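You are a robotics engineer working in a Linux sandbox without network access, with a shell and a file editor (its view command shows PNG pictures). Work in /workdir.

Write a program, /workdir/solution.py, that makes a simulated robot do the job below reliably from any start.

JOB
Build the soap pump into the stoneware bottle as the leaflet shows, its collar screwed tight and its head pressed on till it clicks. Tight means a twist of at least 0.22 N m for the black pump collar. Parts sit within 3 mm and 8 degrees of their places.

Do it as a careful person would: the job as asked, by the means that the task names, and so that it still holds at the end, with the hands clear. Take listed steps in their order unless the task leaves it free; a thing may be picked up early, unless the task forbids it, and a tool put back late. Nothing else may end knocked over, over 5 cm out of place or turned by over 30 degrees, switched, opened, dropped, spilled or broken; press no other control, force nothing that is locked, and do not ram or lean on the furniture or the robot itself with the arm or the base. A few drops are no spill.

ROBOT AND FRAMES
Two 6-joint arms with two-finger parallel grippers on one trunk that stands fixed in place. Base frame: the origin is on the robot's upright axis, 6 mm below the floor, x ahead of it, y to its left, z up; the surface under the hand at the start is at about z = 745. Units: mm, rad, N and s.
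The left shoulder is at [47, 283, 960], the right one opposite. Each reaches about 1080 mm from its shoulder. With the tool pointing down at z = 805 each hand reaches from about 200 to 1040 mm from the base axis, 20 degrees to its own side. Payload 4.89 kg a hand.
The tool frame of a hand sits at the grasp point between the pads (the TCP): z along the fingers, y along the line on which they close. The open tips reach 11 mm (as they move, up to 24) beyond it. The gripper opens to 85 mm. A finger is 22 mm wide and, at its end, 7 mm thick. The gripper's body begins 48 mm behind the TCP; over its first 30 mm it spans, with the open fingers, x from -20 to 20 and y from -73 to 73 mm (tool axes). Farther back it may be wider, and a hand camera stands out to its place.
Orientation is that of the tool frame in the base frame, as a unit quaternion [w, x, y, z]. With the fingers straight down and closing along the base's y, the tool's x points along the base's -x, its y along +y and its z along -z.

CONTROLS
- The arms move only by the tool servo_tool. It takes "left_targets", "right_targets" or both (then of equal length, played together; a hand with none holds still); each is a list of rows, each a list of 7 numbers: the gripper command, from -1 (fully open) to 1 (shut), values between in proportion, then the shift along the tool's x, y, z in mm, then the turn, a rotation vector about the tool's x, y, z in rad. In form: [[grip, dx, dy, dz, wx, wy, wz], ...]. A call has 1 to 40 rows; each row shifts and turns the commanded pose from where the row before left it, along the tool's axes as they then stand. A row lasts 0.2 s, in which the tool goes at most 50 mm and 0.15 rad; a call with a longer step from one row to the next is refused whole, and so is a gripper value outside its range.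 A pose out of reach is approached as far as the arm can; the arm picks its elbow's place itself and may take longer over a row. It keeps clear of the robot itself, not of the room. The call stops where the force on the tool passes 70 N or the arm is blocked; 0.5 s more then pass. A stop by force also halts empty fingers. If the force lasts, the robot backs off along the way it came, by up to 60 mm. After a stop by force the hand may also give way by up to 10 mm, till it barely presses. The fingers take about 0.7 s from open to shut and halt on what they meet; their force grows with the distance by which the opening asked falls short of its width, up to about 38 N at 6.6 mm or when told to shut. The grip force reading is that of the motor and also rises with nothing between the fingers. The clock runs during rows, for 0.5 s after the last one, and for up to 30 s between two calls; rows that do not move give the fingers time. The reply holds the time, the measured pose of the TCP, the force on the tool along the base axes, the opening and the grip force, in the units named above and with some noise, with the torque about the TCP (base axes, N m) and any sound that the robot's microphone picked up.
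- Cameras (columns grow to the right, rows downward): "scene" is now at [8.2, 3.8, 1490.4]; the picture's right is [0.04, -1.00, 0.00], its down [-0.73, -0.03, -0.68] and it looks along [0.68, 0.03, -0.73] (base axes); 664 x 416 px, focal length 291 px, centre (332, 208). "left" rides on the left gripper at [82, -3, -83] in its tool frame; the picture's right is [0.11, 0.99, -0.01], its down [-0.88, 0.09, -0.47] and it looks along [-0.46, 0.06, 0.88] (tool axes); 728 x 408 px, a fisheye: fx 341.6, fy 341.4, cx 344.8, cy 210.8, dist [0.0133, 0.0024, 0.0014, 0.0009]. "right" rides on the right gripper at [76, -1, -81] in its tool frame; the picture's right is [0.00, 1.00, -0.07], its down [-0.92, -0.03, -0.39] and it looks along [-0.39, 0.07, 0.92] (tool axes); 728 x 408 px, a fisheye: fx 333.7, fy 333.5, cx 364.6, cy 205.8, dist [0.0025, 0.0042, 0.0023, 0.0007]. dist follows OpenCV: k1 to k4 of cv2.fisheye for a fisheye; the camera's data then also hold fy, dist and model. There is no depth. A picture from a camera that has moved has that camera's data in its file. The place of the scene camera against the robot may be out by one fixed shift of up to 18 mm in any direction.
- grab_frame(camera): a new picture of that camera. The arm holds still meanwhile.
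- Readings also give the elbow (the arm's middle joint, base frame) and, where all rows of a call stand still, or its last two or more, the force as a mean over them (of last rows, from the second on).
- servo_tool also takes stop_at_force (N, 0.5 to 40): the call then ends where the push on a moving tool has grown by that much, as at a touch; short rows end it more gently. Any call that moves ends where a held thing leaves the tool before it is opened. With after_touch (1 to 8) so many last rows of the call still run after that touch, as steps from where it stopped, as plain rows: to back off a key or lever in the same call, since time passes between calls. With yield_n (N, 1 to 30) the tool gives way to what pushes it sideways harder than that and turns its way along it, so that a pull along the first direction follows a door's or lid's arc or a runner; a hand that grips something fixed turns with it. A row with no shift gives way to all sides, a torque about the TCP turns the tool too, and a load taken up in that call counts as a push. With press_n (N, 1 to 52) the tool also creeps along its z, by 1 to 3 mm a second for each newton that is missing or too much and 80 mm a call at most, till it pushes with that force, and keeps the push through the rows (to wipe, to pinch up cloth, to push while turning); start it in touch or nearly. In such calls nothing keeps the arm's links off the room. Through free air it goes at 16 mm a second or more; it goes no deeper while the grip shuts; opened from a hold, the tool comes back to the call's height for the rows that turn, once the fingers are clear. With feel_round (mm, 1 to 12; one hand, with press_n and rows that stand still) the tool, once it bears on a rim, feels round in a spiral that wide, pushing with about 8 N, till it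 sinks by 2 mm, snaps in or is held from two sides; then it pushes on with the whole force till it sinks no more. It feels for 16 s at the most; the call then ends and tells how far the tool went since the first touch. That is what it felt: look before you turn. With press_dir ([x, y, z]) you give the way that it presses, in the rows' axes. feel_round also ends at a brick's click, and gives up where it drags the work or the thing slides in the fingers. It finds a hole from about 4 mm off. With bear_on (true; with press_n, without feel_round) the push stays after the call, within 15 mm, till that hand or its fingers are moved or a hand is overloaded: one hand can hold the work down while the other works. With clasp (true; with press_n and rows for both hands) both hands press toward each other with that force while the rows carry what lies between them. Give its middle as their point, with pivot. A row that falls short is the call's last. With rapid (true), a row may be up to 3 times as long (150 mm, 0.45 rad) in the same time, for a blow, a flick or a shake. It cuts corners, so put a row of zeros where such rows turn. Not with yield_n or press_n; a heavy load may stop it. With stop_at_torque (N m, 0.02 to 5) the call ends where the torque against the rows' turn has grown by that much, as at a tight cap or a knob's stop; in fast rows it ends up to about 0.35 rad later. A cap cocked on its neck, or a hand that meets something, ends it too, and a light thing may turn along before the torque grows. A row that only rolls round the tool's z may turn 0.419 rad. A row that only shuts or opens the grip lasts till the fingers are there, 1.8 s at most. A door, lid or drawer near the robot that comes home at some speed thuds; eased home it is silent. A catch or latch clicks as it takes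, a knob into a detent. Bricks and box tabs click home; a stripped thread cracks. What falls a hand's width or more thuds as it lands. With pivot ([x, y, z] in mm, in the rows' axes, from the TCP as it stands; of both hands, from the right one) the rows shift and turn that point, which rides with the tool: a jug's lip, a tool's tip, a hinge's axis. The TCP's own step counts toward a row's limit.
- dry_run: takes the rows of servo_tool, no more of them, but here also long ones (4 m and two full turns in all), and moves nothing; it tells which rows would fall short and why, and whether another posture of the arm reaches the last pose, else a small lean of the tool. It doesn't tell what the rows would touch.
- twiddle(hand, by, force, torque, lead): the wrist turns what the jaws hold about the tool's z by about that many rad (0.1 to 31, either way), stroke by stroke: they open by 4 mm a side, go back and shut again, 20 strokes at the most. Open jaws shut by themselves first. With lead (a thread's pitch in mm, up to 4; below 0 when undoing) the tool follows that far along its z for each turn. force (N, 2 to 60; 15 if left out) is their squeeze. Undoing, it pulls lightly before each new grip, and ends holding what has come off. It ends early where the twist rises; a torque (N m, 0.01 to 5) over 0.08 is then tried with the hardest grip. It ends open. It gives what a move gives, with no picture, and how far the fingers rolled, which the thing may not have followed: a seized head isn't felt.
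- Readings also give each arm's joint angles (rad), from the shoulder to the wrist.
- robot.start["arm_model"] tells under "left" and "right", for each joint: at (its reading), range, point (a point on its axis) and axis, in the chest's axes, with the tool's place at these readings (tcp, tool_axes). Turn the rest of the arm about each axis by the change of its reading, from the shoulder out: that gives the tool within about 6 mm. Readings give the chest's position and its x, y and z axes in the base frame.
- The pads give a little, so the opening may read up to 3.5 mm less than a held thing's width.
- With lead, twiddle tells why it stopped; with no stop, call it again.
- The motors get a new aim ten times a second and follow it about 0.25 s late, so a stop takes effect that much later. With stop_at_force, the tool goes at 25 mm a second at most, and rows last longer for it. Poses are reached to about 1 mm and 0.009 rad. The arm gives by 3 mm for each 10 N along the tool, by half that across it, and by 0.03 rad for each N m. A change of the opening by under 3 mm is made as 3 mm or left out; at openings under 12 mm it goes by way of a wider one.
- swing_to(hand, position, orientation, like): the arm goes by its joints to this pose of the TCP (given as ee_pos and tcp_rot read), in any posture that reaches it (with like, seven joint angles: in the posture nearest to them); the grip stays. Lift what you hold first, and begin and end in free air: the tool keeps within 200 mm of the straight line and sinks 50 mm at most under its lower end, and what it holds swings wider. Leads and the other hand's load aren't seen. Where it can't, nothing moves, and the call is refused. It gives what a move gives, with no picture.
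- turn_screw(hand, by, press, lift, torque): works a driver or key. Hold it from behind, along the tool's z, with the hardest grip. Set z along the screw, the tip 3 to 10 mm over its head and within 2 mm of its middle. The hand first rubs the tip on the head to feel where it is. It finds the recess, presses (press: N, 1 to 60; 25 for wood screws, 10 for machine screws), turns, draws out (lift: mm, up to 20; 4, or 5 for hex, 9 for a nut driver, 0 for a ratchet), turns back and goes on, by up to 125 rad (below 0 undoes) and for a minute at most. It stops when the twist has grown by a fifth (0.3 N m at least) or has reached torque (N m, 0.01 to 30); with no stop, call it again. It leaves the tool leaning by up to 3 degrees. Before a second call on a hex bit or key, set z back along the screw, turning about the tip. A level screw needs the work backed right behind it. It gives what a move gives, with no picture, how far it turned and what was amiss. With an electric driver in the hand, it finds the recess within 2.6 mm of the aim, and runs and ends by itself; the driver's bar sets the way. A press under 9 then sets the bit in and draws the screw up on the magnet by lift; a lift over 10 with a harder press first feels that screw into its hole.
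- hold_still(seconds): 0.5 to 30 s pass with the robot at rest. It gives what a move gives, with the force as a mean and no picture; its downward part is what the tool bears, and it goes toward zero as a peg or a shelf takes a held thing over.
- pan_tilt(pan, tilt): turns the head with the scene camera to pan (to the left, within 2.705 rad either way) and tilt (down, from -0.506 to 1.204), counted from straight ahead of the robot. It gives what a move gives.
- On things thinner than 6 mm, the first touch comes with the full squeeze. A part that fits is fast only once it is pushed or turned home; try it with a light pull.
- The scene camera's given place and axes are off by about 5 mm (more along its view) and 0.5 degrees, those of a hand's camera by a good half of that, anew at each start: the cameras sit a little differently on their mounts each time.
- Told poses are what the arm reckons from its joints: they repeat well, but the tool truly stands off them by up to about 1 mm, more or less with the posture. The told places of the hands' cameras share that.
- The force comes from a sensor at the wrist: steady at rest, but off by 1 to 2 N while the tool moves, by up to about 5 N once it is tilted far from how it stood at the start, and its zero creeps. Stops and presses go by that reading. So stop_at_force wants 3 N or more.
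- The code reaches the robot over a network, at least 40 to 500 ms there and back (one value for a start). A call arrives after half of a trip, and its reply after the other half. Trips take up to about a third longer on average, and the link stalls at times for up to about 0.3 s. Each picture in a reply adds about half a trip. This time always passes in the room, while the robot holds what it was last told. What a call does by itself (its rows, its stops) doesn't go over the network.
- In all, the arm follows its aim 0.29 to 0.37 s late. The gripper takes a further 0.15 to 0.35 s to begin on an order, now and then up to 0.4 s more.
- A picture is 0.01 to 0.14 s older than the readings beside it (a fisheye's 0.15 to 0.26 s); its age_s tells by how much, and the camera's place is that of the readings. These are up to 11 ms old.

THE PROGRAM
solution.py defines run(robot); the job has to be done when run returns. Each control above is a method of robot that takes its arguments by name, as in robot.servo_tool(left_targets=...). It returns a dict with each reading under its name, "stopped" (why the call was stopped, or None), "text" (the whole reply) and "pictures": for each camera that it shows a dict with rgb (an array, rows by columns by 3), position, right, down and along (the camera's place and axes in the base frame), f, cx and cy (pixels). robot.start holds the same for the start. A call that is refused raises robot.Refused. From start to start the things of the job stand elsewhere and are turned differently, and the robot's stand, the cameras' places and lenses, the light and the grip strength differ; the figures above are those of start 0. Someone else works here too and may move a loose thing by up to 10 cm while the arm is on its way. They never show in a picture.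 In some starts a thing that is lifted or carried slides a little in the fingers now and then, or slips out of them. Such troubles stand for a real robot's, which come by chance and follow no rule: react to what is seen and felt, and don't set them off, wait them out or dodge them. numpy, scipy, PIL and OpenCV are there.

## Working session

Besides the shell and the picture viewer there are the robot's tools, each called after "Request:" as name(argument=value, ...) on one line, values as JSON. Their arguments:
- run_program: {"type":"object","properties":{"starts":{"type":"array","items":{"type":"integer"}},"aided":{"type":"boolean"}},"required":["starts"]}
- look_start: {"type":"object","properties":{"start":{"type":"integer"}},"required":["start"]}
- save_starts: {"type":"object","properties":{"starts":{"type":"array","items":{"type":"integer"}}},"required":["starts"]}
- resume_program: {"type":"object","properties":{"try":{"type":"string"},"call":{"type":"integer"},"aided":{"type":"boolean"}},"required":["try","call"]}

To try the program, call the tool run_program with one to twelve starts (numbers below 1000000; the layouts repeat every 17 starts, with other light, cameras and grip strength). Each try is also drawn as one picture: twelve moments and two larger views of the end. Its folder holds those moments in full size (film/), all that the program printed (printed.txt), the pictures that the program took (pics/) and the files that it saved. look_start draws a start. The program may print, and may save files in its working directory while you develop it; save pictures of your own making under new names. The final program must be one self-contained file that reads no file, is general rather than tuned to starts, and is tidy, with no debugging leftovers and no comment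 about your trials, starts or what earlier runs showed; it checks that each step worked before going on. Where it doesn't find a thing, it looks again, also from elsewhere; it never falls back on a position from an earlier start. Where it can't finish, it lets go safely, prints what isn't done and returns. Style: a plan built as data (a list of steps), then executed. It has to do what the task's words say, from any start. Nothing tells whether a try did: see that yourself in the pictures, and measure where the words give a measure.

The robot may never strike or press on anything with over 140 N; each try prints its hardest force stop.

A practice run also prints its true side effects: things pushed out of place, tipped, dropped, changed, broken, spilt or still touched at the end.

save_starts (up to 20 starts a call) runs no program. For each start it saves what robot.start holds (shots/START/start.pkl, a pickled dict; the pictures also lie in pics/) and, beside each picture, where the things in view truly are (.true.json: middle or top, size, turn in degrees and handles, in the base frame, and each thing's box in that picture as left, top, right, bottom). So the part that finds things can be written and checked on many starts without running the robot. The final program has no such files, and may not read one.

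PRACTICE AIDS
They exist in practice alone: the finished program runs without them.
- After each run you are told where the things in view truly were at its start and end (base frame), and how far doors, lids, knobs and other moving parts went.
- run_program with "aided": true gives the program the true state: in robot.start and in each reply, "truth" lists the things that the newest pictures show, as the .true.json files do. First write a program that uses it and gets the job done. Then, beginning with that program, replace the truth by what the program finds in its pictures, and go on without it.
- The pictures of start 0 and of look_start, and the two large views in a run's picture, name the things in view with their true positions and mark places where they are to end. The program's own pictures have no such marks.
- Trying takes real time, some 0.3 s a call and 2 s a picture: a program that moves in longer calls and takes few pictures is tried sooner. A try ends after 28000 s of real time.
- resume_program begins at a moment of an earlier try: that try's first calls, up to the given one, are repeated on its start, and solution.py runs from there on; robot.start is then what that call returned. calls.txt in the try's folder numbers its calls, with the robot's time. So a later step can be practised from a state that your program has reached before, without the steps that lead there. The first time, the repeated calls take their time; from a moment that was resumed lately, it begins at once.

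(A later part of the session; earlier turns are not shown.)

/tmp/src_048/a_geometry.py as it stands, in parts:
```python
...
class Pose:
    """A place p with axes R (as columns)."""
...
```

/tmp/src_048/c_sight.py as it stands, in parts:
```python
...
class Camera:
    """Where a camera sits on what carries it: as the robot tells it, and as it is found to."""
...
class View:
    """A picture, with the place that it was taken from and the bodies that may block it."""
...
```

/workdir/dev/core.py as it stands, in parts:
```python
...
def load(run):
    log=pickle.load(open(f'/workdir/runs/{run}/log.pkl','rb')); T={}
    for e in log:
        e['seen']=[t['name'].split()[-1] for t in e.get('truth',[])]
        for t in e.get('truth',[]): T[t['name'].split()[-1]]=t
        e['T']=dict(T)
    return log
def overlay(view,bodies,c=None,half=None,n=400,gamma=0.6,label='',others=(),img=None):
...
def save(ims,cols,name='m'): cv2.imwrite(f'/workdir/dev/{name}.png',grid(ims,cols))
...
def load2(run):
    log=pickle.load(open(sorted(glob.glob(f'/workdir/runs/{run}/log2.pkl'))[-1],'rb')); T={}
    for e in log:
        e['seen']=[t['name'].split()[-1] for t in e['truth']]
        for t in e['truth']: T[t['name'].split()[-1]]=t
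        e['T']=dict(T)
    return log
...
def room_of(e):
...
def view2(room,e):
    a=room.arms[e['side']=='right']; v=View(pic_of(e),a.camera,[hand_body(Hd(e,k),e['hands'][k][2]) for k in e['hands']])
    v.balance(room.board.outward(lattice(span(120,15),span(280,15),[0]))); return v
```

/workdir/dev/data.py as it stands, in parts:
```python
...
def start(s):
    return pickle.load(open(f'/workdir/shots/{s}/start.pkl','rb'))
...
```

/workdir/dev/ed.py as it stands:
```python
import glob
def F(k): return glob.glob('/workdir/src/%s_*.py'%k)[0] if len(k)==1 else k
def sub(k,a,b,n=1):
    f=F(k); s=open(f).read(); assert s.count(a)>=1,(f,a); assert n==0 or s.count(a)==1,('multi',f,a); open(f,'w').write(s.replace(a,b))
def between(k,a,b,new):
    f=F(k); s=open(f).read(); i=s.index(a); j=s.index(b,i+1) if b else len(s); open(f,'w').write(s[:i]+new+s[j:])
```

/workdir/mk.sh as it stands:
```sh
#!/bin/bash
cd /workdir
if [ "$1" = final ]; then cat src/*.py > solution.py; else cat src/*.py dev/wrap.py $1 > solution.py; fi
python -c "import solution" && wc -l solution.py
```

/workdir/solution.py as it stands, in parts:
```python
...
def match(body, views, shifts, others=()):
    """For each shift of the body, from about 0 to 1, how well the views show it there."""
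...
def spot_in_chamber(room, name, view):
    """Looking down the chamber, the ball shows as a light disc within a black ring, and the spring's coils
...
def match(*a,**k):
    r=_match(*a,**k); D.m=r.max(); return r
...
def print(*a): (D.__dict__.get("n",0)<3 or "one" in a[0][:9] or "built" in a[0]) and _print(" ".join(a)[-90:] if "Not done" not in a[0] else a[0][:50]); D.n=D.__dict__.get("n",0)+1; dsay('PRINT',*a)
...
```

```bash
cd /workdir && cat src/a_geometry.py | sed -n '1,45p'; sed -n '1,94p' src/c_sight.py; sed -n '1,196p' src/f_find.py
```

```text
"""Build the soap pump into the stoneware bottle, as its leaflet shows.

Units are mm, rad and N, and places are in the base frame unless said otherwise.
"""
import re
from copy import copy
from dataclasses import dataclass, replace
from functools import cached_property, lru_cache
from itertools import islice, product

import cv2
import numpy as np
from numpy.lib.stride_tricks import sliding_window_view
from scipy.spatial.transform import Rotation

# ---------------------------------------------------------------- geometry

X, Y, Z = np.eye(3)
DEG = np.pi / 180


def norm(v):
    return np.linalg.norm(v, axis=-1)


def dot(a, b):
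    return (a * b).sum(-1)


def unit(v):
    v = np.asarray(v, float)
    return v / np.maximum(norm(v), 1e-12)[..., None]


def turn(vector):
    """The rotation matrix of a rotation vector."""
    return cv2.Rodrigues(np.asarray(vector, float))[0]


def turn_vector(matrix):
    return Rotation.from_matrix(matrix).as_rotvec()


def angle_between(a, b):
    return np.arctan2(norm(np.cross(a, b)), np.dot(a, b))
# ---------------------------------------------------------------- pictures, and fitting shapes to them

def blur(image, sigma):
    return cv2.GaussianBlur(image, (0, 0), sigma)


def sample(image, pixels):
    """The image's values at these (column, row) places; zero outside of it."""
    flat = np.asarray(pixels, np.float32).reshape(1, -1, 2)
    values = [cv2.remap(image, flat[:, i:i + 32000], None, cv2.INTER_LINEAR)[0]
              for i in range(0, flat.shape[1], 32000)]
    return np.concatenate(values or [[]]).reshape(np.shape(pixels)[:-1] + image.shape[2:])


def ramp(value, low, high):
    return np.clip((value - low) / (high - low), 0, 1)


NO_GIVE = (0,) * 7
FLAT_GIVE = (2, 2, 0.02, 0, 0, 0.2, 0)
FREE_GIVE = (2, 2, 2, 0.2, 0.2, 0.2, 0)
STAND_GIVE = (2, 2, 0.3, 0, 0, 0.2, 0)
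HELD_GIVE = (0.5, 0.5, 0.5, 0.02, 0.02, 0.02, 0)
SWAY_GIVE = (0.5, 0.5, 0, 0, 0, 0.05, 0)
PLAY_GIVE = (0.5, 0.5, 0.5, 0, 0, 0.05, 0)
UPWARD_GIVE = (0, 0, 1, 0, 0, 0, 0)


@dataclass(eq=False)
class Body:
    """A mesh at a place. A fit may shift and turn it (base axes) and resize it by about its give."""
    mesh: Mesh
    pose: Pose
    give: tuple = NO_GIVE
    tint: str = None
    size: float = 1.0
    riders: tuple = ()        # bodies that are fitted along with it, as one piece

    @property
    def middle(self):
        return self.pose.outward(self.mesh.middle * self.size)

    def hides(self, eye, points):
        return self.mesh.hides(self.pose.inward(eye) / self.size, self.pose.inward(points) / self.size)

    def nudge(self, change):
        middle, rotation = self.middle, turn(change[3:6])
        for piece in (self, *self.riders):
            piece.pose = spun(piece.pose, middle, rotation).shifted(change[:3])
        self.size *= 1 + change[6]


def told_pose(picture):
    axes = np.column_stack([picture[k] for k in ('right', 'down', 'along')])
    return Pose(picture['position'], Rotation.from_matrix(axes).as_matrix())


class Camera:
    """Where a camera sits on what carries it: as the robot tells it, and as it is found to."""
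    give = (4, 4, 4, 0.3 * DEG, 0.3 * DEG, 0.3 * DEG, 0)

    def __init__(self, carrier, picture):
        self.told_mount = self.mount = carrier.inverse() @ told_pose(picture)

    def nudge(self, change):
        self.mount = self.mount.nudged(change[:6])


class View:
    """A picture, with the place that it was taken from and the bodies that may block it."""
    give = (0.5, 0.5, 0.5, 0, 0, 0, 0)

    def __init__(self, picture, camera, blockers=()):
        self.camera, self.blockers = camera, list(blockers)
        self.carrier = told_pose(picture) @ camera.told_mount.inverse()
        self.focal = np.array([picture['f'], picture.get('fy', picture['f'])])
        self.centre = np.array([picture['cx'], picture['cy']])
        self.bulge = [*picture['dist'][::-1], 1] if picture.get('model') == 'fisheye' else None
        self.rgb = blur(np.asarray(picture['rgb'], np.float32), 0.7)
        self.grey = np.median(self.rgb[::8, ::8], (0, 1)) + 1
        self.tints = {}

    @property
    def pose(self):
        return self.carrier @ self.camera.mount

    def nudge(self, change):
        self.carrier = self.carrier.shifted(change[:3])

    def unblocked(self):
        view = copy(self)
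        view.blockers = []
        return view

# ---------------------------------------------------------------- finding things

@lru_cache(64)
def hand_mesh(opening):
    return Mesh(*(box_loft(low - 0.8, high + 0.8) for low, high in hand_boxes(opening)[:-2]))


def hand_body(pose, opening):
    return Body(hand_mesh(round(opening)), pose)


def pad_bodies(pose, opening):
    """The dark rubber facings of the two fingers."""
    half = np.array([(PAD_HALF_WIDTH, 0, -37.1), (PAD_HALF_WIDTH, 0, -4.8), (9.6, 0, -1.45), (6.2, 0, 0)])
    rim, face = np.vstack([half * (-1, 1, 1), half[::-1]]), 0.69 * Y
    mesh = Mesh(np.array([0 * rim - face, rim - face, rim + face, 0 * rim + face]))
    mesh.sharp[:] = False
    return [Body(mesh, pose @ Pose([0, side * (opening / 2 + 0.87), tip_reach(opening)]), tint='dark')
            for side in (1, -1)]


def board_mesh():
    bevel = 0.8
    return Mesh(box_loft((*(bevel - BOARD_HALF), -BOARD_THICKNESS), (*(BOARD_HALF - bevel), -bevel)))


def spot_board(views, z):
    """The board is the oblong that is darker than what lies round it."""
    step = 5.0
    xs, ys = np.arange(200, 1250, step), span(750, step)
    floor = lattice(xs, ys, [z])
    slopes, count = 0, 0.5
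    for view in views:
        seen = view.shows(floor).reshape(len(xs), -1).astype(np.float32)
        seen = cv2.erode(seen, np.ones((7, 7)))
        light = blur(np.log(sample(view.rgb, view.project(floor)).mean(1) + 8).reshape(seen.shape), 1.5)
        slope = np.array(np.gradient(light))
        slopes, count = slopes + seen * slope / (np.hypot(*slope) + 0.03), count + seen
    slopes = blur((slopes / count).transpose(1, 2, 0), 1)
    offsets = span(400, step)
    plane, found = lattice(offsets, offsets, [0]), []
    for yaw, size in product(span(44 * DEG, 2 * DEG), (0.92, 0.97, 1.02, 1.07)):
        inside = ramp((abs(plane @ turn(Z * yaw))[:, :2] - BOARD_HALF * size).max(1), step, -step)
        kernels = np.gradient(inside.reshape(len(offsets), -1).astype(np.float32))
        scores = -sum(cv2.filter2D(slopes[..., k], -1, kernels[k], borderType=cv2.BORDER_CONSTANT) for k in (0, 1))
        found.append((scores.max(), yaw, size, scores.argmax()))
    _, yaw, size, at = max(found)
    return Body(board_mesh(), Pose(floor[at], turn(Z * yaw)), (20, 20, 20, 0, 0, 0.05, 0.05), size=size)


def calibrate(camera, sightings):
    """Correct a hand camera's place by where it shows its own pads."""
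    for reach in (10, 3):
        shifts = lattice(*[span(reach, reach / 14)] * 3)
        scores = sum(match(pad, [view], -shifts @ view.pose.R.T) for view, pad in sightings)
        camera.nudge([*shifts[np.argmax(scores)], 0, 0, 0])
    return fit(sightings, spreads=(1.5, 1, 0.8), loose=[camera])


NO_SHIFT = np.zeros((1, 3))
FAINTLY_SEEN, SEEN, PLAINLY_SEEN = 0.24, 0.27, 0.45       # scores of a match


def flat_shifts(reach):
    return lattice(span(reach, reach / 12), span(reach, reach / 12), [0])


def best_views(views, body, others, count):
    """The views that show the most of a body."""
    shown = [Trace(view, body, others, density=10).share / view.pixel_size(body.middle) for view in views]
    return [views[i] for i in np.argsort(shown)[::-1][:count] if shown[i] > 0]


def best_match(body, poses, views, shifts, others):
    """Put the body at the best of these poses, shifted, and return its score."""
    scores = np.array([match(replace(body, pose=pose), views, shifts, others) for pose in poses])
    i, j = np.unravel_index(scores.argmax(), scores.shape)
    body.pose = poses[i].shifted(shifts[j])
    return scores[i, j]


def best_fit(body, trials, views, others):
    """Fit these copies of the body, each with its handicap. It takes the best one's pose; returns that one's score."""
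    results = []
    for trial, handicap in trials:
        fit(product(views, [trial]), others)
        results.append((match(trial, views, NO_SHIFT, others)[0] - handicap, trial.pose))
    score, body.pose = max(results, key=lambda result: result[0])
    return score


def patches(room, tint, height, views, others):
    """Places over the board and round it where the views agree on a tint, the clearest first."""
    xs, ys = np.arange(-440, 170, 4.0), span(600, 4.0)
    floor = room.ground(room.board.outward(lattice(xs, ys, [0])))
    total, count = 0, 0.7
    for view in views:
        seen = view.shows(floor + Z * height, others).reshape(len(xs), -1).astype(np.float32)
        seen = cv2.erode(seen, np.ones((3, 3))) / view.pixel_size(floor).reshape(seen.shape) ** 2
        values = sample(blur(view.tint(tint), 1.5), view.project(floor + Z * height)).reshape(seen.shape)
        total, count = total + seen * values, count + seen
    agreed = blur((total / count) ** 2, 1.5)
    agreed -= blur(agreed, 12)
    agreed.flat[floor[:, 0] < NEAREST] = 0
    peaks = np.flatnonzero((agreed == cv2.dilate(agreed, np.ones((7, 7)))) & (agreed > 0.03))
    return floor[peaks[np.argsort(-agreed.flat[peaks])]]


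def refine(name, body, views, others):
    """Fit a part that lies somewhere: flat on its top, unless the views show that it leans. Returns its score."""
    may_lean = len(views) > 1 and name != 'bottle' and not PARTS[name].shiny
    gives = [(FLAT_GIVE, 0)] + [(FREE_GIVE, 0.05)] * may_lean
    return best_fit(body, [(replace(body, give=give), handicap) for give, handicap in gives], views, others)


def try_at(room, name, place, tilt, views, others):
    """How well a part fits near a place when it lies at this tilt, and its pose then."""
    part = PARTS[name]
    bulk, rest = Z * part.bulk * room.scale, turn(X * tilt * DEG)
    height = -((room.shapes[name].points - bulk) @ rest.T)[:, 2].min()
    body = room.body(name, Pose(place + Z * height - rest @ bulk, rest))
    views = best_views(views, body, others, 4)
    if not views:
        return 0, body.pose
    is_round = tilt % 180 == 0 and not part.faced
    for yaws, reach in [([0], 18)] if is_round else [(np.arange(0, 360, 15), 18), (span(10, 2.5), 5)]:
        poses = [spun(body.pose, body.pose.outward(bulk), turn(Z * yaw * DEG)) for yaw in yaws]
        best_match(body, poses, views[:3], flat_shifts(reach), others)
    body.pose = body.pose.shifted(Z * (room.ground(body.pose.outward(bulk)) - room.ground(place))[2])
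    return refine(name, body, views, others) - 0.04 * (tilt != part.rests[0]), body.pose


def try_leaning(room, name, place, views, others):
    """Scores and poses of a part that may lean in any way near a place: its axis is sought first, then its front."""
    part, centre = PARTS[name], place + Z * 13
    whole = room.body(name, Pose(centre - Z * part.bulk * room.scale), FREE_GIVE)
    core = replace(whole, mesh=Mesh(whole.mesh.lofts[0]))
    views, shifts = best_views(views, core, others, 4), lattice(*[span(12, 1.5)] * 3)
    found, distinct = [], []
    for way in sphere(160):
        if len(views) > 1 and angle_between(way, Z) < (max(part.rests) + 12) * DEG:
            score = best_match(core, [spun(whole.pose, centre, axes_from(way, X))], views, shifts, others)
            found.append((-score, core.pose))
    for pose, in by_cost(found):
        distinct += [pose] * all(angle_between(pose.z, other.z) > 30 * DEG for other in distinct)
    for pose in distinct[:4]:
        core.pose = pose
        fit(product(views, [core]), others)
        best_match(whole, [core.pose.twisted(spin) for spin in span(180 * part.faced, 6)], views, NO_SHIFT, others)
        yield best_fit(whole, [(whole, 0.07)], views, others), whole.pose


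def with_label_ahead(room, pose, views, others):
    """Of the bottle's four quarter turns, the one that has the label where the glaze isn't."""
    label = lattice([LABEL[1][0] + 0.5], span(12, 4), np.arange(40, 77, 4)) * room.scale

    def glaze(turned):
        points, blockers = turned.outward(label), [*others, room.body('bottle', turned)]
        seen = [sample(view.tint('green'), view.project(points[view.shows(points, blockers)])) for view in views
                if unit(view.pose.p - points[0]) @ turned.x > 0.15]
        return np.concatenate([[0.6] * 10, *seen]).mean()
    return min((pose.twisted(90 * k) for k in range(4)), key=glaze)


def light_at(view, points):
    return sample(view.rgb, view.project(points)).mean(1)


def ball_on_stand(room, views, others):
    """Without the ball, the top of its stand shows a hole that is much darker than the board."""
    top = room.ball_stand.p + Z * 1.5
    views = [view for view in views if view.pixel_size(top) < 1.4 and unit(view.pose.p - top)[2] > 0.65]
    views = best_views(views, room.body('ball', room.ball_stand), others, 3)
    lights = [light_at(view, top + flat_shifts(1.2)).min() / np.median(light_at(view, top + 13 * circle(24)))
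              for view in views]
    return bool(lights) and np.median(lights) > 0.2


def spot(room, name, views, places=None):
    """Search the views for a part, at these places or everywhere. Returns its pose, or None."""
    part, ignored = PARTS[name], [name] + room.built * (name == 'bottle')
    others, solids = room.bodies(without=ignored), room.solids + room.part_blocks(without=ignored)
    stand = room.ball_stand.p

    def doubt(place):
        return 0.12 * sum(norm(place - lead) < 15 for lead in room.false_leads[name])

    stand_counts = name == 'ball' and (places is None or any(norm(place - stand) < 25 for place in places))
    if stand_counts and not doubt(stand) and ball_on_stand(room, views, others):
        return room.ball_stand
    if places is None:
        places = patches(room, part.tint, part.bulk if name == 'bottle' else min(part.bulk, 12), views, others)
        places = [place for place in places if gap_to(solids + room.furniture[2:], place + Z * 13) > 3][:6]
    points = np.vstack([room.shapes[name].points, Z * part.bulk * room.scale])
    best = SEEN, None
    for place in [stand + Z] * stand_counts + places:         # the ball can sit on the stand's rim
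```

```bash
cd /workdir && cat src/g_ways.py; cat src/*.py > /tmp/all.py; python dev/undef.py /tmp/all.py; ./mk.sh; awk 'length>120' src/*.py; grep -n "light_in_bore\|spot_in_chamber" dev/mock.py; timeout 500 python dev/mock.py 0.08 7 2>&1 | tail -5
```

```text
# ---------------------------------------------------------------- where to look from, and how to take hold

SPARE_OPENING = 14.0
HOVER = 45.0                                        # how far over a part the hand stops to look at it
LEANS = (0, 6, 12, 20, 30, 42, 55, 70, 84, 96, 115, 128, 140, 160, 179)     # of the fingers from a part's axis


def viewpoints(arm, target, distances, elevations, bearings, slant):
    """Poses of a hand whose camera sees the target. Angles are in degrees: bearings count from
    straight ahead toward the arm's own side, and the slant lies between fingers and line of sight."""
    for distance, elevation, bearing in product(distances, elevations, bearings):
        outward = heading(arm.sign * bearing * DEG)
        sight = -outward * np.cos(elevation * DEG) - Z * np.sin(elevation * DEG)
        axes = axes_from(sight, outward - Z) @ turn(Y * slant * DEG)
        yield Pose(target - sight * distance - axes @ arm.camera.mount.p, axes)


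def holds_on(room, name, grip):
    """The holds at a grip that keep the fingers off the rest of the part and off what it lies on, with their costs."""
    part, pose = PARTS[name], room.poses[name]
    pinch, width = np.array([grip.ahead, 0, grip.height]) * room.scale, grip.width * room.scale
    front = pose.x if part.faced else room.board.x if abs(pose.z[2]) > 0.95 else Z
    along = pose.R.T @ (axes_from(-pose.x, Z) if grip.ahead else axes_from(-pose.z, front))
    fingers = hand_points(width + 2)
    hinge, leans = (X, (90,)) if grip.end_to_end else (Y, LEANS)
    pad_places = ((0, part.depth), (0, 4), (0, 2.7), *product((2, -2, 4, -4), [part.depth]),
                  (4, 3), (7, 3.5), (-7, 3.5))      # of the pinch: off the pads' middle, and behind their tips
    for spin, lean in product(range(0, 360, 15), {*leans, *np.negative(leans)}):
        axes = along @ turn(Z * spin * DEG) @ turn(hinge * lean * DEG)
        slopes = Z @ pose.R @ axes
        if slopes[2] > -0.55:
            continue
        for aside, depth in pad_places:
            hand = Pose(pinch + axes @ (aside * np.copysign(1, slopes[0]), 0, depth - tip_reach(width)), axes)
            points = hand.outward(fingers)
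            if gap_to(room.furniture[:2], pose.outward(points)) > 0.5 and gap_to(room.shapes[name].blocks, points) > 0:
                cost = max(angle_between(slopes, -Z) / DEG, abs(lean)) + 60 * abs(slopes[1]) + 15 * (hand.x[2] > 0.3)
                yield cost + 2 * abs(aside), Hold(name, hand.inverse(), pinch, width, grip.shut_to * room.scale)
                break


def ways_to_take(room, name, grip):
    """The arms and holds with which a part can be taken at a grip as it lies, with their costs."""
    holds = list(holds_on(room, name, grip))
    for arm in room.arms:
        gaps = room.gauge(arm, grip.width + SPARE_OPENING, [name], room.other(arm).parking)
        across = arm.sign * (room.poses['bottle'].p - room.poses[name].p)[1]
        for cost, hold in holds:
            hand = hand_for(room, hold)
            low = gaps(hand)
            if low[:2].min() > -1 and low[2:].min() > 3 and gaps(hand.shifted(Z * (HOVER + 15))).min() > 3:
                cost += 100 * sum(hand.is_near(blocked, 10, 20) for blocked in room.blocked_hands)
                yield cost + 3 * abs(arm.roll(hand)) - 2 * min(low[2:].min(), 18) + 0.04 * across, arm, hold


def hand_for(room, hold):
    return room.poses[hold.name] @ hold.pose.inverse()


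def choices_of_hold(room, name):
    """Arms and holds with which a part can be set in, then ones with which it can be laid down more handily."""
    first, *others = PARTS[name].grips
    ways = list(ways_to_take(room, name, first))
    yield from islice((way for way in by_cost(ways) if setting_axes(room, *way) is not None), 6)
    ways += [(cost + 20, arm, hold) for grip in others for cost, arm, hold in ways_to_take(room, name, grip)]
    yield from by_cost((0.3 * cost + ways_to_lay(room, hold)[0][0], arm, hold) for cost, arm, hold in ways)[:12]


def choose_hold(room, name):
    for arm, hold in choices_of_hold(room, name):
        over = hand_for(room, hold).shifted(Z * HOVER)
        if room.route(arm, over, hold.width + SPARE_OPENING, room.other(arm).parking):
            return arm, hold
    raise NoRoom(f'no hand can get at the {name}')


def setting_axes(room, arm, hold, spare_roll=0.2):
    """How to turn a part that is held so as it goes into the bottle; None if it can't go in so."""
    part, bottle, hand = PARTS[hold.name], room.poses['bottle'], hold.pose.inverse()
    if angle_between(hand.z, -Z) > (part.lean + 3) * DEG or abs(hold.width - part.width * room.scale) > 1:
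        return None
    gaps = room.gauge(arm, hold.width + SPARE_OPENING, ['bottle', hold.name, *room.built], room.other(arm).parking)
    heights = part.let_go[0], room.height_of(Pose(room.top(part.onto))) + 25
    bulk, aside = hand.outward([60, 0, -300]), heading(arm.sign * 115 * DEG)
    choices = [bottle.R @ turn(Z * spin * DEG) for spin in ([0] if part.faced else range(0, 360, 10))]
    for axes in sorted(choices, key=lambda axes: -aside @ axes @ bulk):
        poses = [Pose(room.over_bottle(height).p, axes) @ hand for height in heights]
        if all(gaps(pose).min() > 10 and abs(arm.roll(pose)) < arm.roll_limit - spare_roll for pose in poses):
            return axes
    return None


def way_up(room, arm):
    """The way to lift a load so that it keeps off what stands close to it."""
    gaps = room.gauge(arm, arm.opening)
    return max([Z, *unit(Z + 0.4 * circle(8))],
               key=lambda way: 20 * way[2] + min(8, *(gaps(arm.pose.shifted(way * d))[2:].min() for d in (12, 25, 40))))


def ways_to_lay(room, hold):
    """The directions of a held part that can point up as it is laid down, so that it stays as it is or
    tips on toward its handiest rest: pairs of a cost and a direction, the best first."""
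    part, hand = PARTS[hold.name], hold.pose.inverse()
    tilts, bearings = np.meshgrid(np.arange(part.rests[0], 186, 3) * DEG, np.arange(0, 360, 15) * DEG)
    ups = heading(bearings) * np.sin(tilts)[..., None] + Z * np.cos(tilts)[..., None]
    floors = (ups @ room.shapes[hold.name].points.T).min(-1)
    bulk_heights = part.bulk * room.scale * ups[..., 2] - floors
    corners = hand.outward([corner for box in hand_boxes(hold.width + SPARE_OPENING) for corner in product(*box.T)])
    good = (np.diff(bulk_heights, append=0) > 0) & (ups @ hand.z < -0.45) & ((ups @ corners.T).min(-1) > floors - 2.5)
    costs = 2 * tilts / DEG + bulk_heights + 10 * ups @ hand.z
    _, distinct = np.unique(ups[good].round(3) + 0, axis=0, return_index=True)
    return sorted(zip(costs[good][distinct], ups[good][distinct]), key=lambda way: way[0]) + [(720, -hand.z)]


def resting_places(room, arm):
    """Poses of a hand at which its load lies in a free place on the board, the handiest first."""
    name, hand_on_part = arm.load.name, arm.load.pose.inverse()
    part, blocks = PARTS[name], room.furniture[2:] + room.part_blocks()
    gaps = room.gauge(arm, arm.load.width + SPARE_OPENING, [name])
    places = room.board.outward(lattice([-105, -55, 0], span(250, 25), [0]) * room.scale)
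    room_round = np.min([block.distance(places + Z * 5) for block in blocks], 0).clip(max=70)
    room_round += norm(places - room.poses['bottle'].p).clip(max=150)
    places = places[np.argsort(0.1 * norm(places - arm.base) - room_round)[:8]]
    bulk = Z * part.bulk * room.scale
    for (_, up), yaw, place in product(ways_to_lay(room, arm.load)[:40], sorted(span(180, 30), key=abs), places):
        axes = axes_from(up, X if part.faced else Z).T
        axes = turn(Z * (yaw + 180) * DEG) @ axes
        points = (room.shapes[name].points - bulk) @ axes.T
        middle = place - Z * points[:, 2].min()
        hand = Pose(middle - axes @ bulk, axes) @ hand_on_part
        low = gaps(hand)
        if low[:2].min() > -3 and low[2:].min() > 15 and gap_to(blocks, middle + points) > 15:
            yield hand


def screwing_holds(room):
    """The arms that can steady the bottle while the other turns the collar, each with its pose in
    the bottle's frame; the best first."""
    bottle, options = room.poses['bottle'], []
    collar = room.over_bottle(PARTS['collar'].seat + 30).p
    for holder in room.arms:
        worker = room.other(holder)
        if not worker.reaches(worker.rolled(collar + Z * 70, -Z, 0)):
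            continue
        gaps = room.gauge(holder, FULL_OPENING, ['bottle'], worker.parking)
        for face, pitch, side, height in product((90, 180, 270), (30, 20, 10), (-1, 1), (60, 72, 84)):
            outward = heading(face * DEG + np.pi / 2 * round((azimuth(room.board.x) - azimuth(bottle.x)) / (np.pi / 2)))
            way = -outward * np.cos(pitch * DEG) - Z * np.sin(pitch * DEG)
            hold = Pose(outward * 20 + Z * height * room.scale, axes_from(way, side * Z))
            hand = bottle @ hold
            clear = min(gaps(hand.shifted(-hand.z * back)).min() for back in (0, 30, 60))
            if clear > 6:
                worker_gaps = room.gauge(worker, 58, ['bottle', *room.built], hand)
                apart = min(worker_gaps(worker.rolled(collar, -Z, roll)).min() for roll in span(2.7, 0.45))
                if apart > 3:
                    options.append((-min(clear, 12) - min(apart, 15), holder, hold))
    return by_cost(options)


undefined [] unused ['__matmul__', '_', '__init__']
2084 solution.py
62:over('spot_on_bottle',fake_on); over('spot_in_chamber',lambda room,name,v:None if rng.random()<rate/3 else room.over_bottle(S.PARTS[name].seat)); S.sound_ground=lambda *a:0.
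set the red seal into the neck: the bottle is not where it was
screw the collar tight: the fingers touched something over the collar
The pump is built.
calls 637 pics 133 t 0 real 69 cpu 69
```

```bash
cd /workdir/dev && python - <<'EOF'
from ed import *
sub('c','NO_GIVE = (0,) * 7','# How freely a fit moves a body: along x, y and z, about them, and in size.\nNO_GIVE = (0,) * 7')
EOF
cat > chk.py <<'EOF'
from core import *
from multiprocessing import Pool
from collections import Counter
def one(run):
    log=load2(run); out=[]
    for i,e in enumerate(log[:-1]):
        m=re.match('install (ball|spring)/inspect',e['tag'])
        if m:
            room=room_of(log[i+1]); room.arms=room_of(e).arms; n=m[1]; was=n in room.built
            if was: room.built.remove(n); room.poses.pop(n)
            out.append((n,was,bool(spot_in_chamber(room,n,view2(room,e))),'237' in run))
    return out
runs=[p.split('/')[-2] for p in sorted(glob.glob('/workdir/runs/04[3478]*/log2.pkl'))]
with Pool(2) as p: print(Counter(sum(p.map(one,runs),[])))
EOF
timeout 500 python chk.py; cd ..; ./mk.sh final; grep -n "print(\|open(\|pickle\|truth\|TODO\|start [0-9]" solution.py; cp solution.py /tmp/final_candidate.py; md5sum solution.py
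```

```text
Counter({('ball', True, True, False): 47, ('spring', True, True, False): 47, ('ball', False, True, True): 8})
2002 solution.py
1983:            print(f'{title}: {trouble}')
1993:            print(f'while clearing the hands: {trouble}')
2000:            print('Not done: ' + '; '.join(title for title, _, _ in PLAN[number:]))
2002:    print('The pump is built.')
c126005f7184ec879be4e3ce51bc2643  solution.py
```

Request:
run_program(starts=[246,247,248,249,250,251,252,253,254,255,256,257])

```text
start 246: the program ran to its end; ended at 910 s after 481 calls; force stops 0; side effects: none; picture: runs/060_start246/film.png
truly, at the start (base frame, mm): red neck seal middle [716.0, -4.0, 756.0], turned -47.0 degrees; white pump chamber middle [914.0, 35.0, 761.0], turned 14.0 degrees; pump spring middle [769.0, -180.0, 764.0], turned 88.0 degrees; blue piston middle [813.0, -131.0, 779.0], turned -30.0 degrees; yellow lock sleeve middle [680.0, -144.0, 758.0], turned -92.0 degrees; black pump collar middle [838.0, -51.0, 765.0], turned -71.0 degrees; black pump head middle [643.0, -272.0, 762.0], turned -138.0 degrees; stoneware bottle middle [759.0, -85.0, 817.0], turned -104.0 degrees
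truly, at the end (base frame, mm): yellow lock sleeve middle [763.0, -85.0, 909.0], turned -16.0 degrees; black pump collar middle [762.0, -85.0, 887.0], turned 168.0 degrees; black pump head middle [747.0, -81.0, 929.0], turned -104.0 degrees
set the red seal into the neck: the fingers did not get hold of the seal
The pump is built.

start 247: the program ran to its end; ended at 854 s after 442 calls; force stops 0; side effects: none; picture: runs/060_start247/film.png
truly, at the start (base frame, mm): red neck seal middle [602.0, 226.0, 748.0], turned -108.0 degrees; white pump chamber middle [802.0, 233.0, 753.0], turned -90.0 degrees; steel valve ball middle [640.0, 206.0, 761.0], turned -77.0 degrees; blue piston middle [875.0, -111.0, 771.0], turned -165.0 degrees; yellow lock sleeve middle [592.0, -99.0, 743.0], turned -66.0 degrees; black pump collar middle [798.0, 15.0, 758.0], turned 122.0 degrees; black pump head middle [673.0, -37.0, 755.0], turned -55.0 degrees; stoneware bottle middle [709.0, 37.0, 809.0], turned -77.0 degrees
truly, at the end (base frame, mm): yellow lock sleeve middle [710.0, 35.0, 899.0], turned -8.0 degrees; black pump collar middle [710.0, 35.0, 877.0], turned 116.0 degrees; black pump head middle [694.0, 31.0, 919.0], turned -76.0 degrees; stoneware bottle middle [710.0, 35.0, 809.0], turned -76.0 degrees
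The pump is built.

start 248: the program ran to its end; ended at 793 s after 456 calls; force stops 0; side effects: none; picture: runs/060_start248/film.png
truly, at the start (base frame, mm): red neck seal middle [589.0, 88.0, 746.0], turned -71.0 degrees; white pump chamber middle [778.0, 151.0, 760.0], turned 6.0 degrees; pump spring middle [897.0, 23.0, 764.0], turned 159.0 degrees; blue piston middle [842.0, 192.0, 778.0], turned -113.0 degrees; yellow lock sleeve middle [748.0, -169.0, 758.0], turned 40.0 degrees; black pump collar middle [846.0, -144.0, 765.0], turned 50.0 degrees; black pump head middle [696.0, 33.0, 762.0], turned -62.0 degrees; stoneware bottle middle [780.0, 8.0, 817.0], turned -76.0 degrees
truly, at the end (base frame, mm): yellow lock sleeve middle [783.0, 7.0, 908.0], turned 88.0 degrees; black pump collar middle [782.0, 7.0, 886.0], turned -106.0 degrees; black pump head middle [767.0, 4.0, 927.0], turned -76.0 degrees
The pump is built.

start 249: the program ran to its end; ended at 861 s after 466 calls; force stops 0; side effects: none; picture: runs/060_start249/film.png
truly, at the start (base frame, mm): red neck seal middle [635.0, 43.0, 760.0], turned -85.0 degrees; white pump chamber middle [739.0, -43.0, 765.0], turned 167.0 degrees; pump spring middle [773.0, -68.0, 768.0], turned -72.0 degrees; blue piston middle [800.0, -186.0, 782.0], turned 68.0 degrees; yellow lock sleeve middle [554.0, -85.0, 754.0], turned -30.0 degrees; black pump collar middle [817.0, 59.0, 769.0], turned -103.0 degrees; black pump head middle [546.0, -172.0, 758.0], turned 53.0 degrees; stoneware bottle middle [675.0, -14.0, 820.0], turned -100.0 degrees
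truly, at the end (base frame, mm): yellow lock sleeve middle [677.0, -12.0, 909.0], turned 45.0 degrees; black pump collar middle [676.0, -13.0, 888.0], turned -15.0 degrees; black pump head middle [661.0, -10.0, 928.0], turned -101.0 degrees; stoneware bottle middle [676.0, -13.0, 820.0], turned -101.0 degrees
The pump is built.

start 250: the program ran to its end; ended at 914 s after 522 calls; force stops 0; side effects: none; picture: runs/060_start250/film.png
truly, at the start (base frame, mm): red neck seal middle [585.0, -180.0, 746.0], turned 48.0 degrees; white pump chamber middle [852.0, 80.0, 760.0], turned 19.0 degrees; pump spring middle [744.0, 131.0, 764.0], turned -25.0 degrees; blue piston middle [922.0, -139.0, 779.0], turned 82.0 degrees; yellow lock sleeve middle [787.0, -285.0, 758.0], turned -66.0 degrees; black pump collar middle [895.0, -80.0, 765.0], turned 165.0 degrees; black pump head middle [669.0, -39.0, 761.0], turned -101.0 degrees; stoneware bottle middle [747.0, 7.0, 818.0], turned -76.0 degrees
truly, at the end (base frame, mm): yellow lock sleeve middle [749.0, 6.0, 913.0], turned -4.0 degrees; black pump collar middle [748.0, 6.0, 890.0], turned 166.0 degrees; black pump head middle [732.0, 2.0, 933.0], turned -76.0 degrees; stoneware bottle middle [748.0, 6.0, 818.0], turned -76.0 degrees
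The pump is built.

start 251: the program ran to its end; ended at 968 s after 519 calls; force stops 0; side effects: none; picture: runs/060_start251/film.png
truly, at the start (base frame, mm): red neck seal middle [537.0, 135.0, 748.0], turned -80.0 degrees; white pump chamber middle [754.0, -193.0, 760.0], turned -159.0 degrees; pump spring middle [740.0, -275.0, 764.0], turned -39.0 degrees; blue piston middle [741.0, 53.0, 778.0], turned 42.0 degrees; yellow lock sleeve middle [557.0, -152.0, 750.0], turned -86.0 degrees; black pump collar middle [806.0, -133.0, 765.0], turned 30.0 degrees; black pump head middle [621.0, -302.0, 762.0], turned -15.0 degrees; stoneware bottle middle [661.0, -126.0, 815.0], turned -85.0 degrees
truly, at the end (base frame, mm): yellow lock sleeve middle [663.0, -128.0, 903.0], turned -20.0 degrees; black pump collar middle [663.0, -128.0, 882.0], turned -85.0 degrees; black pump head middle [646.0, -130.0, 922.0], turned -86.0 degrees; stoneware bottle middle [663.0, -128.0, 815.0], turned -85.0 degrees
The pump is built.

start 252: the program ran to its end; ended at 974 s after 488 calls; force stops 0; side effects: none; picture: runs/060_start252/film.png
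truly, at the start (base frame, mm): red neck seal middle [575.0, 14.0, 755.0], turned -149.0 degrees; white pump chamber middle [676.0, 98.0, 760.0], turned -82.0 degrees; steel valve ball middle [578.0, 134.0, 767.0], turned -92.0 degrees; pump spring middle [729.0, -239.0, 763.0], turned 149.0 degrees; blue piston middle [704.0, -154.0, 777.0], turned -40.0 degrees; yellow lock sleeve middle [493.0, -68.0, 749.0], turned 133.0 degrees; black pump collar middle [722.0, 55.0, 764.0], turned 110.0 degrees; black pump head middle [547.0, -311.0, 761.0], turned -27.0 degrees; stoneware bottle middle [600.0, -47.0, 815.0], turned -92.0 degrees
truly, at the end (base frame, mm): yellow lock sleeve middle [603.0, -48.0, 905.0], turned -156.0 degrees; black pump collar middle [602.0, -48.0, 883.0], turned 35.0 degrees; black pump head middle [586.0, -48.0, 924.0], turned -91.0 degrees; stoneware bottle middle [602.0, -48.0, 815.0], turned -92.0 degrees
set the red seal into the neck: the fingers did not get hold of the seal
The pump is built.

start 253: the program ran to its end; ended at 864 s after 476 calls; force stops 0; side effects: none; picture: runs/060_start253/film.png
truly, at the start (base frame, mm): red neck seal middle [706.0, 56.0, 756.0], turned -57.0 degrees; white pump chamber middle [786.0, 166.0, 761.0], turned 76.0 degrees; pump spring middle [782.0, 122.0, 764.0], turned 44.0 degrees; blue piston middle [849.0, 3.0, 779.0], turned -84.0 degrees; yellow lock sleeve middle [779.0, -264.0, 759.0], turned 20.0 degrees; black pump collar middle [914.0, -189.0, 765.0], turned -76.0 degrees; black pump head middle [668.0, -20.0, 753.0], turned 167.0 degrees
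truly, at the end (base frame, mm): yellow lock sleeve middle [787.0, -6.0, 912.0], turned 92.0 degrees; black pump collar middle [786.0, -6.0, 889.0], turned 146.0 degrees; black pump head middle [770.0, -7.0, 932.0], turned -87.0 degrees
The pump is built.

start 254: the program ran to its end; ended at 822 s after 464 calls; force stops 0; side effects: none; picture: runs/060_start254/film.png
truly, at the start (base frame, mm): red neck seal middle [700.0, -94.0, 758.0], turned -120.0 degrees; white pump chamber middle [900.0, -14.0, 763.0], turned 78.0 degrees; pump spring middle [925.0, 152.0, 767.0], turned -3.0 degrees; blue piston middle [820.0, -67.0, 781.0], turned -33.0 degrees; yellow lock sleeve middle [583.0, -173.0, 752.0], turned 33.0 degrees; black pump collar middle [775.0, -167.0, 768.0], turned 165.0 degrees; black pump head middle [748.0, -243.0, 765.0], turned -110.0 degrees; stoneware bottle middle [787.0, -25.0, 819.0], turned -95.0 degrees
truly, at the end (base frame, mm): yellow lock sleeve middle [789.0, -26.0, 909.0], turned 116.0 degrees; black pump collar middle [789.0, -26.0, 887.0], turned 90.0 degrees; black pump head middle [773.0, -25.0, 928.0], turned -94.0 degrees
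The pump is built.

start 255: the program ran to its end; ended at 946 s after 480 calls; force stops 0; side effects: none; picture: runs/060_start255/film.png
truly, at the start (base frame, mm): red neck seal middle [553.0, 170.0, 759.0], turned 127.0 degrees; white pump chamber middle [782.0, 125.0, 764.0], turned -93.0 degrees; steel valve ball middle [613.0, 77.0, 772.0], turned -81.0 degrees; pump spring middle [849.0, -145.0, 768.0], turned 160.0 degrees; blue piston middle [672.0, 67.0, 783.0], turned 55.0 degrees; yellow lock sleeve middle [607.0, -208.0, 762.0], turned -158.0 degrees; black pump collar middle [828.0, -220.0, 769.0], turned -176.0 degrees; black pump head middle [628.0, -254.0, 766.0], turned -178.0 degrees; stoneware bottle middle [671.0, -102.0, 822.0], turned -81.0 degrees
truly, at the end (base frame, mm): yellow lock sleeve middle [672.0, -102.0, 915.0], turned -52.0 degrees; black pump collar middle [671.0, -102.0, 893.0], turned -38.0 degrees; black pump head middle [655.0, -105.0, 936.0], turned -81.0 degrees; stoneware bottle middle [671.0, -102.0, 822.0], turned -80.0 degrees
The pump is built.

start 256: the program ran to its end; ended at 842 s after 479 calls; force stops 0; side effects: none; picture: runs/060_start256/film.png
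truly, at the start (base frame, mm): red neck seal middle [489.0, 158.0, 747.0], turned -124.0 degrees; white pump chamber middle [686.0, 215.0, 752.0], turned 22.0 degrees; steel valve ball middle [542.0, 278.0, 759.0], turned -88.0 degrees; pump spring middle [672.0, -7.0, 755.0], turned 104.0 degrees; blue piston middle [683.0, 29.0, 770.0], turned -47.0 degrees; yellow lock sleeve middle [486.0, -92.0, 745.0], turned 13.0 degrees; black pump collar middle [740.0, -25.0, 756.0], turned -93.0 degrees; black pump head middle [557.0, -159.0, 753.0], turned -26.0 degrees; stoneware bottle middle [578.0, 99.0, 808.0], turned -88.0 degrees; pump parts board middle [630.0, 101.0, 764.0], turned -88.0 degrees
truly, at the end (base frame, mm): yellow lock sleeve middle [580.0, 99.0, 898.0], turned -108.0 degrees; black pump collar middle [580.0, 99.0, 876.0], turned -116.0 degrees; black pump head middle [563.0, 99.0, 917.0], turned -90.0 degrees; stoneware bottle middle [580.0, 99.0, 808.0], turned -90.0 degrees; pump parts board middle [630.0, 101.0, 764.0], turned -88.0 degrees
The pump is built.

start 257: the program ran to its end; ended at 794 s after 458 calls; force stops 0; side effects: none; picture: runs/060_start257/film.png
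truly, at the start (base frame, mm): red neck seal middle [459.0, -195.0, 753.0], turned -60.0 degrees; white pump chamber middle [759.0, -136.0, 767.0], turned 11.0 degrees; pump spring middle [798.0, -101.0, 771.0], turned 88.0 degrees; blue piston middle [740.0, 75.0, 786.0], turned -146.0 degrees; yellow lock sleeve middle [539.0, -173.0, 756.0], turned 6.0 degrees; black pump collar middle [661.0, -308.0, 772.0], turned 144.0 degrees; black pump head middle [568.0, -263.0, 769.0], turned 55.0 degrees; stoneware bottle middle [677.0, -66.0, 825.0], turned -102.0 degrees
truly, at the end (base frame, mm): yellow lock sleeve middle [679.0, -66.0, 919.0], turned 87.0 degrees; black pump collar middle [678.0, -66.0, 896.0], turned -173.0 degrees; black pump head middle [662.0, -63.0, 939.0], turned -101.0 degrees; stoneware bottle middle [678.0, -66.0, 825.0], turned -102.0 degrees
The pump is built.
```

```bash
cd /workdir && ls runs/060_start253; ls runs/060_start253/pics | tail -4; tail -2 runs/060_start253/calls.txt; cat > dev/ends.py <<'EOF'
from core import *
import json
ends={246:(762,-85,887),247:(710,35,877),248:(782,7,886),249:(676,-13,888),250:(748,6,890),251:(663,-128,882),252:(602,-48,883),253:(786,-6,889),254:(789,-26,887),255:(671,-102,893),256:(580,99,876),257:(678,-66,896)}
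ims=[]
for s,c in ends.items():
    f=sorted(glob.glob(f'/workdir/runs/060_start{s}/pics/*.png'))[-1]
    pic=json.load(open(f[:-4]+'.json')); pic['rgb']=cv2.imread(f)[...,::-1]
    v=View(pic,Camera(Pose(),pic))
    ims.append(overlay(v,[],np.array(c,float)-Z*15,85,260,.8,str(s)))
save(ims,4)
EOF
cd dev && python ends.py && echo ok
```

```text
calls.txt
film
film.png
pics
printed.txt
solution.py
520_right.json
520_right.png
522_left.json
522_left.png
475 860.6 s servo_tool
476 864.3 s servo_tool
ok
```

View /workdir/dev/m.png

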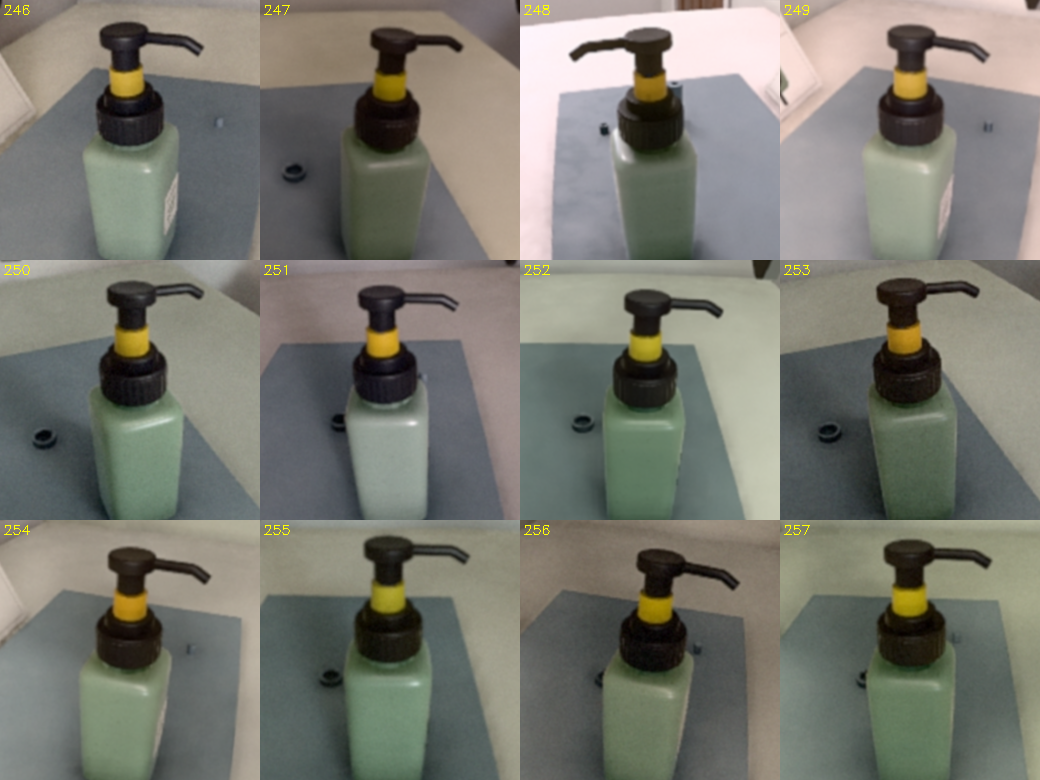

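```bash
cd /workdir && grep grab_frame runs/060_start253/calls.txt | tail -1; cat > dev/miss.py <<'EOF'
from core import *
import json
ims=[]
for s,c in {246:(716,-4,756),252:(575,14,755)}.items():
    fs=[f for f in sorted(glob.glob(f'/workdir/runs/060_start{s}/pics/*.png')) if not f.split('/')[-1].startswith('000')]
    for f in (fs[8],fs[9],fs[10],fs[12]):
        pic=json.load(open(f[:-4]+'.json')); pic['rgb']=cv2.imread(f)[...,::-1]
        im=overlay(View(pic,Camera(Pose(),pic)),[],np.array(c,float),110,250,.8,f'{s} '+f.split('/')[-1]); cv2.drawMarker(im,(125,125),(0,255,0),0,8); ims.append(im)
save(ims,4)
EOF
cd dev && python miss.py && echo ok; cd ..; cat > solution.py <<'EOF'
def run(robot):
    print([(t['name'], t['centre'], t['yaw']) for t in robot.start.get('truth', []) if t['name'].split()[-1] in ('bottle', 'head')])
EOF
```

```text
472 851.4 s grab_frame
ok
```

Request:
resume_program(try="060_start253", call=472, aided=true)

```text
start 253: the program ran to its end; ended at 852 s after 0 calls; force stops 0; side effects: none; picture: runs/061_start253/film.png
truly, at the start (base frame, mm): red neck seal middle [706.0, 56.0, 756.0], turned -57.0 degrees; white pump chamber middle [786.0, 166.0, 761.0], turned 76.0 degrees; pump spring middle [782.0, 122.0, 764.0], turned 44.0 degrees; blue piston middle [849.0, 3.0, 779.0], turned -84.0 degrees; yellow lock sleeve middle [779.0, -264.0, 759.0], turned 20.0 degrees; black pump collar middle [914.0, -189.0, 765.0], turned -76.0 degrees; black pump head middle [668.0, -20.0, 753.0], turned 167.0 degrees
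truly, at the end (base frame, mm): yellow lock sleeve middle [787.0, -6.0, 912.0], turned 92.0 degrees; black pump collar middle [786.0, -6.0, 889.0], turned 146.0 degrees; black pump head middle [770.0, -7.0, 932.0], turned -87.0 degrees; stoneware bottle middle [786.0, -6.0, 819.0], turned -88.0 degrees; pump parts board middle [837.0, 0.0, 774.0], turned -80.0 degrees; pump leaflet middle [1090.0, 44.0, 874.0], turned -81.0 degrees
[('black pump head', [770.0, -7.0, 932.0], -87.0), ('stoneware bottle', [786.0, -6.0, 819.0], -88.0)]
```

```bash
cd /workdir && cp /tmp/final_candidate.py solution.py && md5sum solution.py runs/060_start257/solution.py
```

```text
c126005f7184ec879be4e3ce51bc2643  solution.py
c126005f7184ec879be4e3ce51bc2643  runs/060_start257/solution.py
```

View /workdir/dev/m.png

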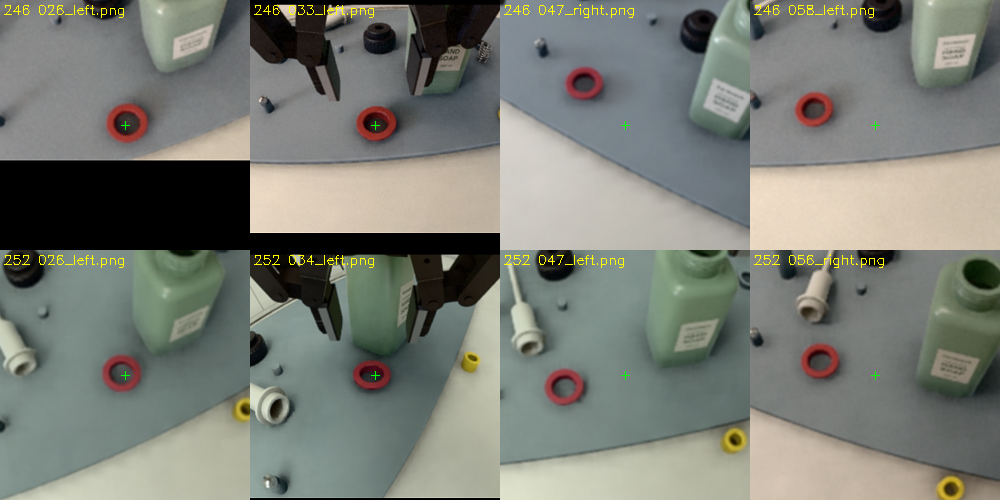

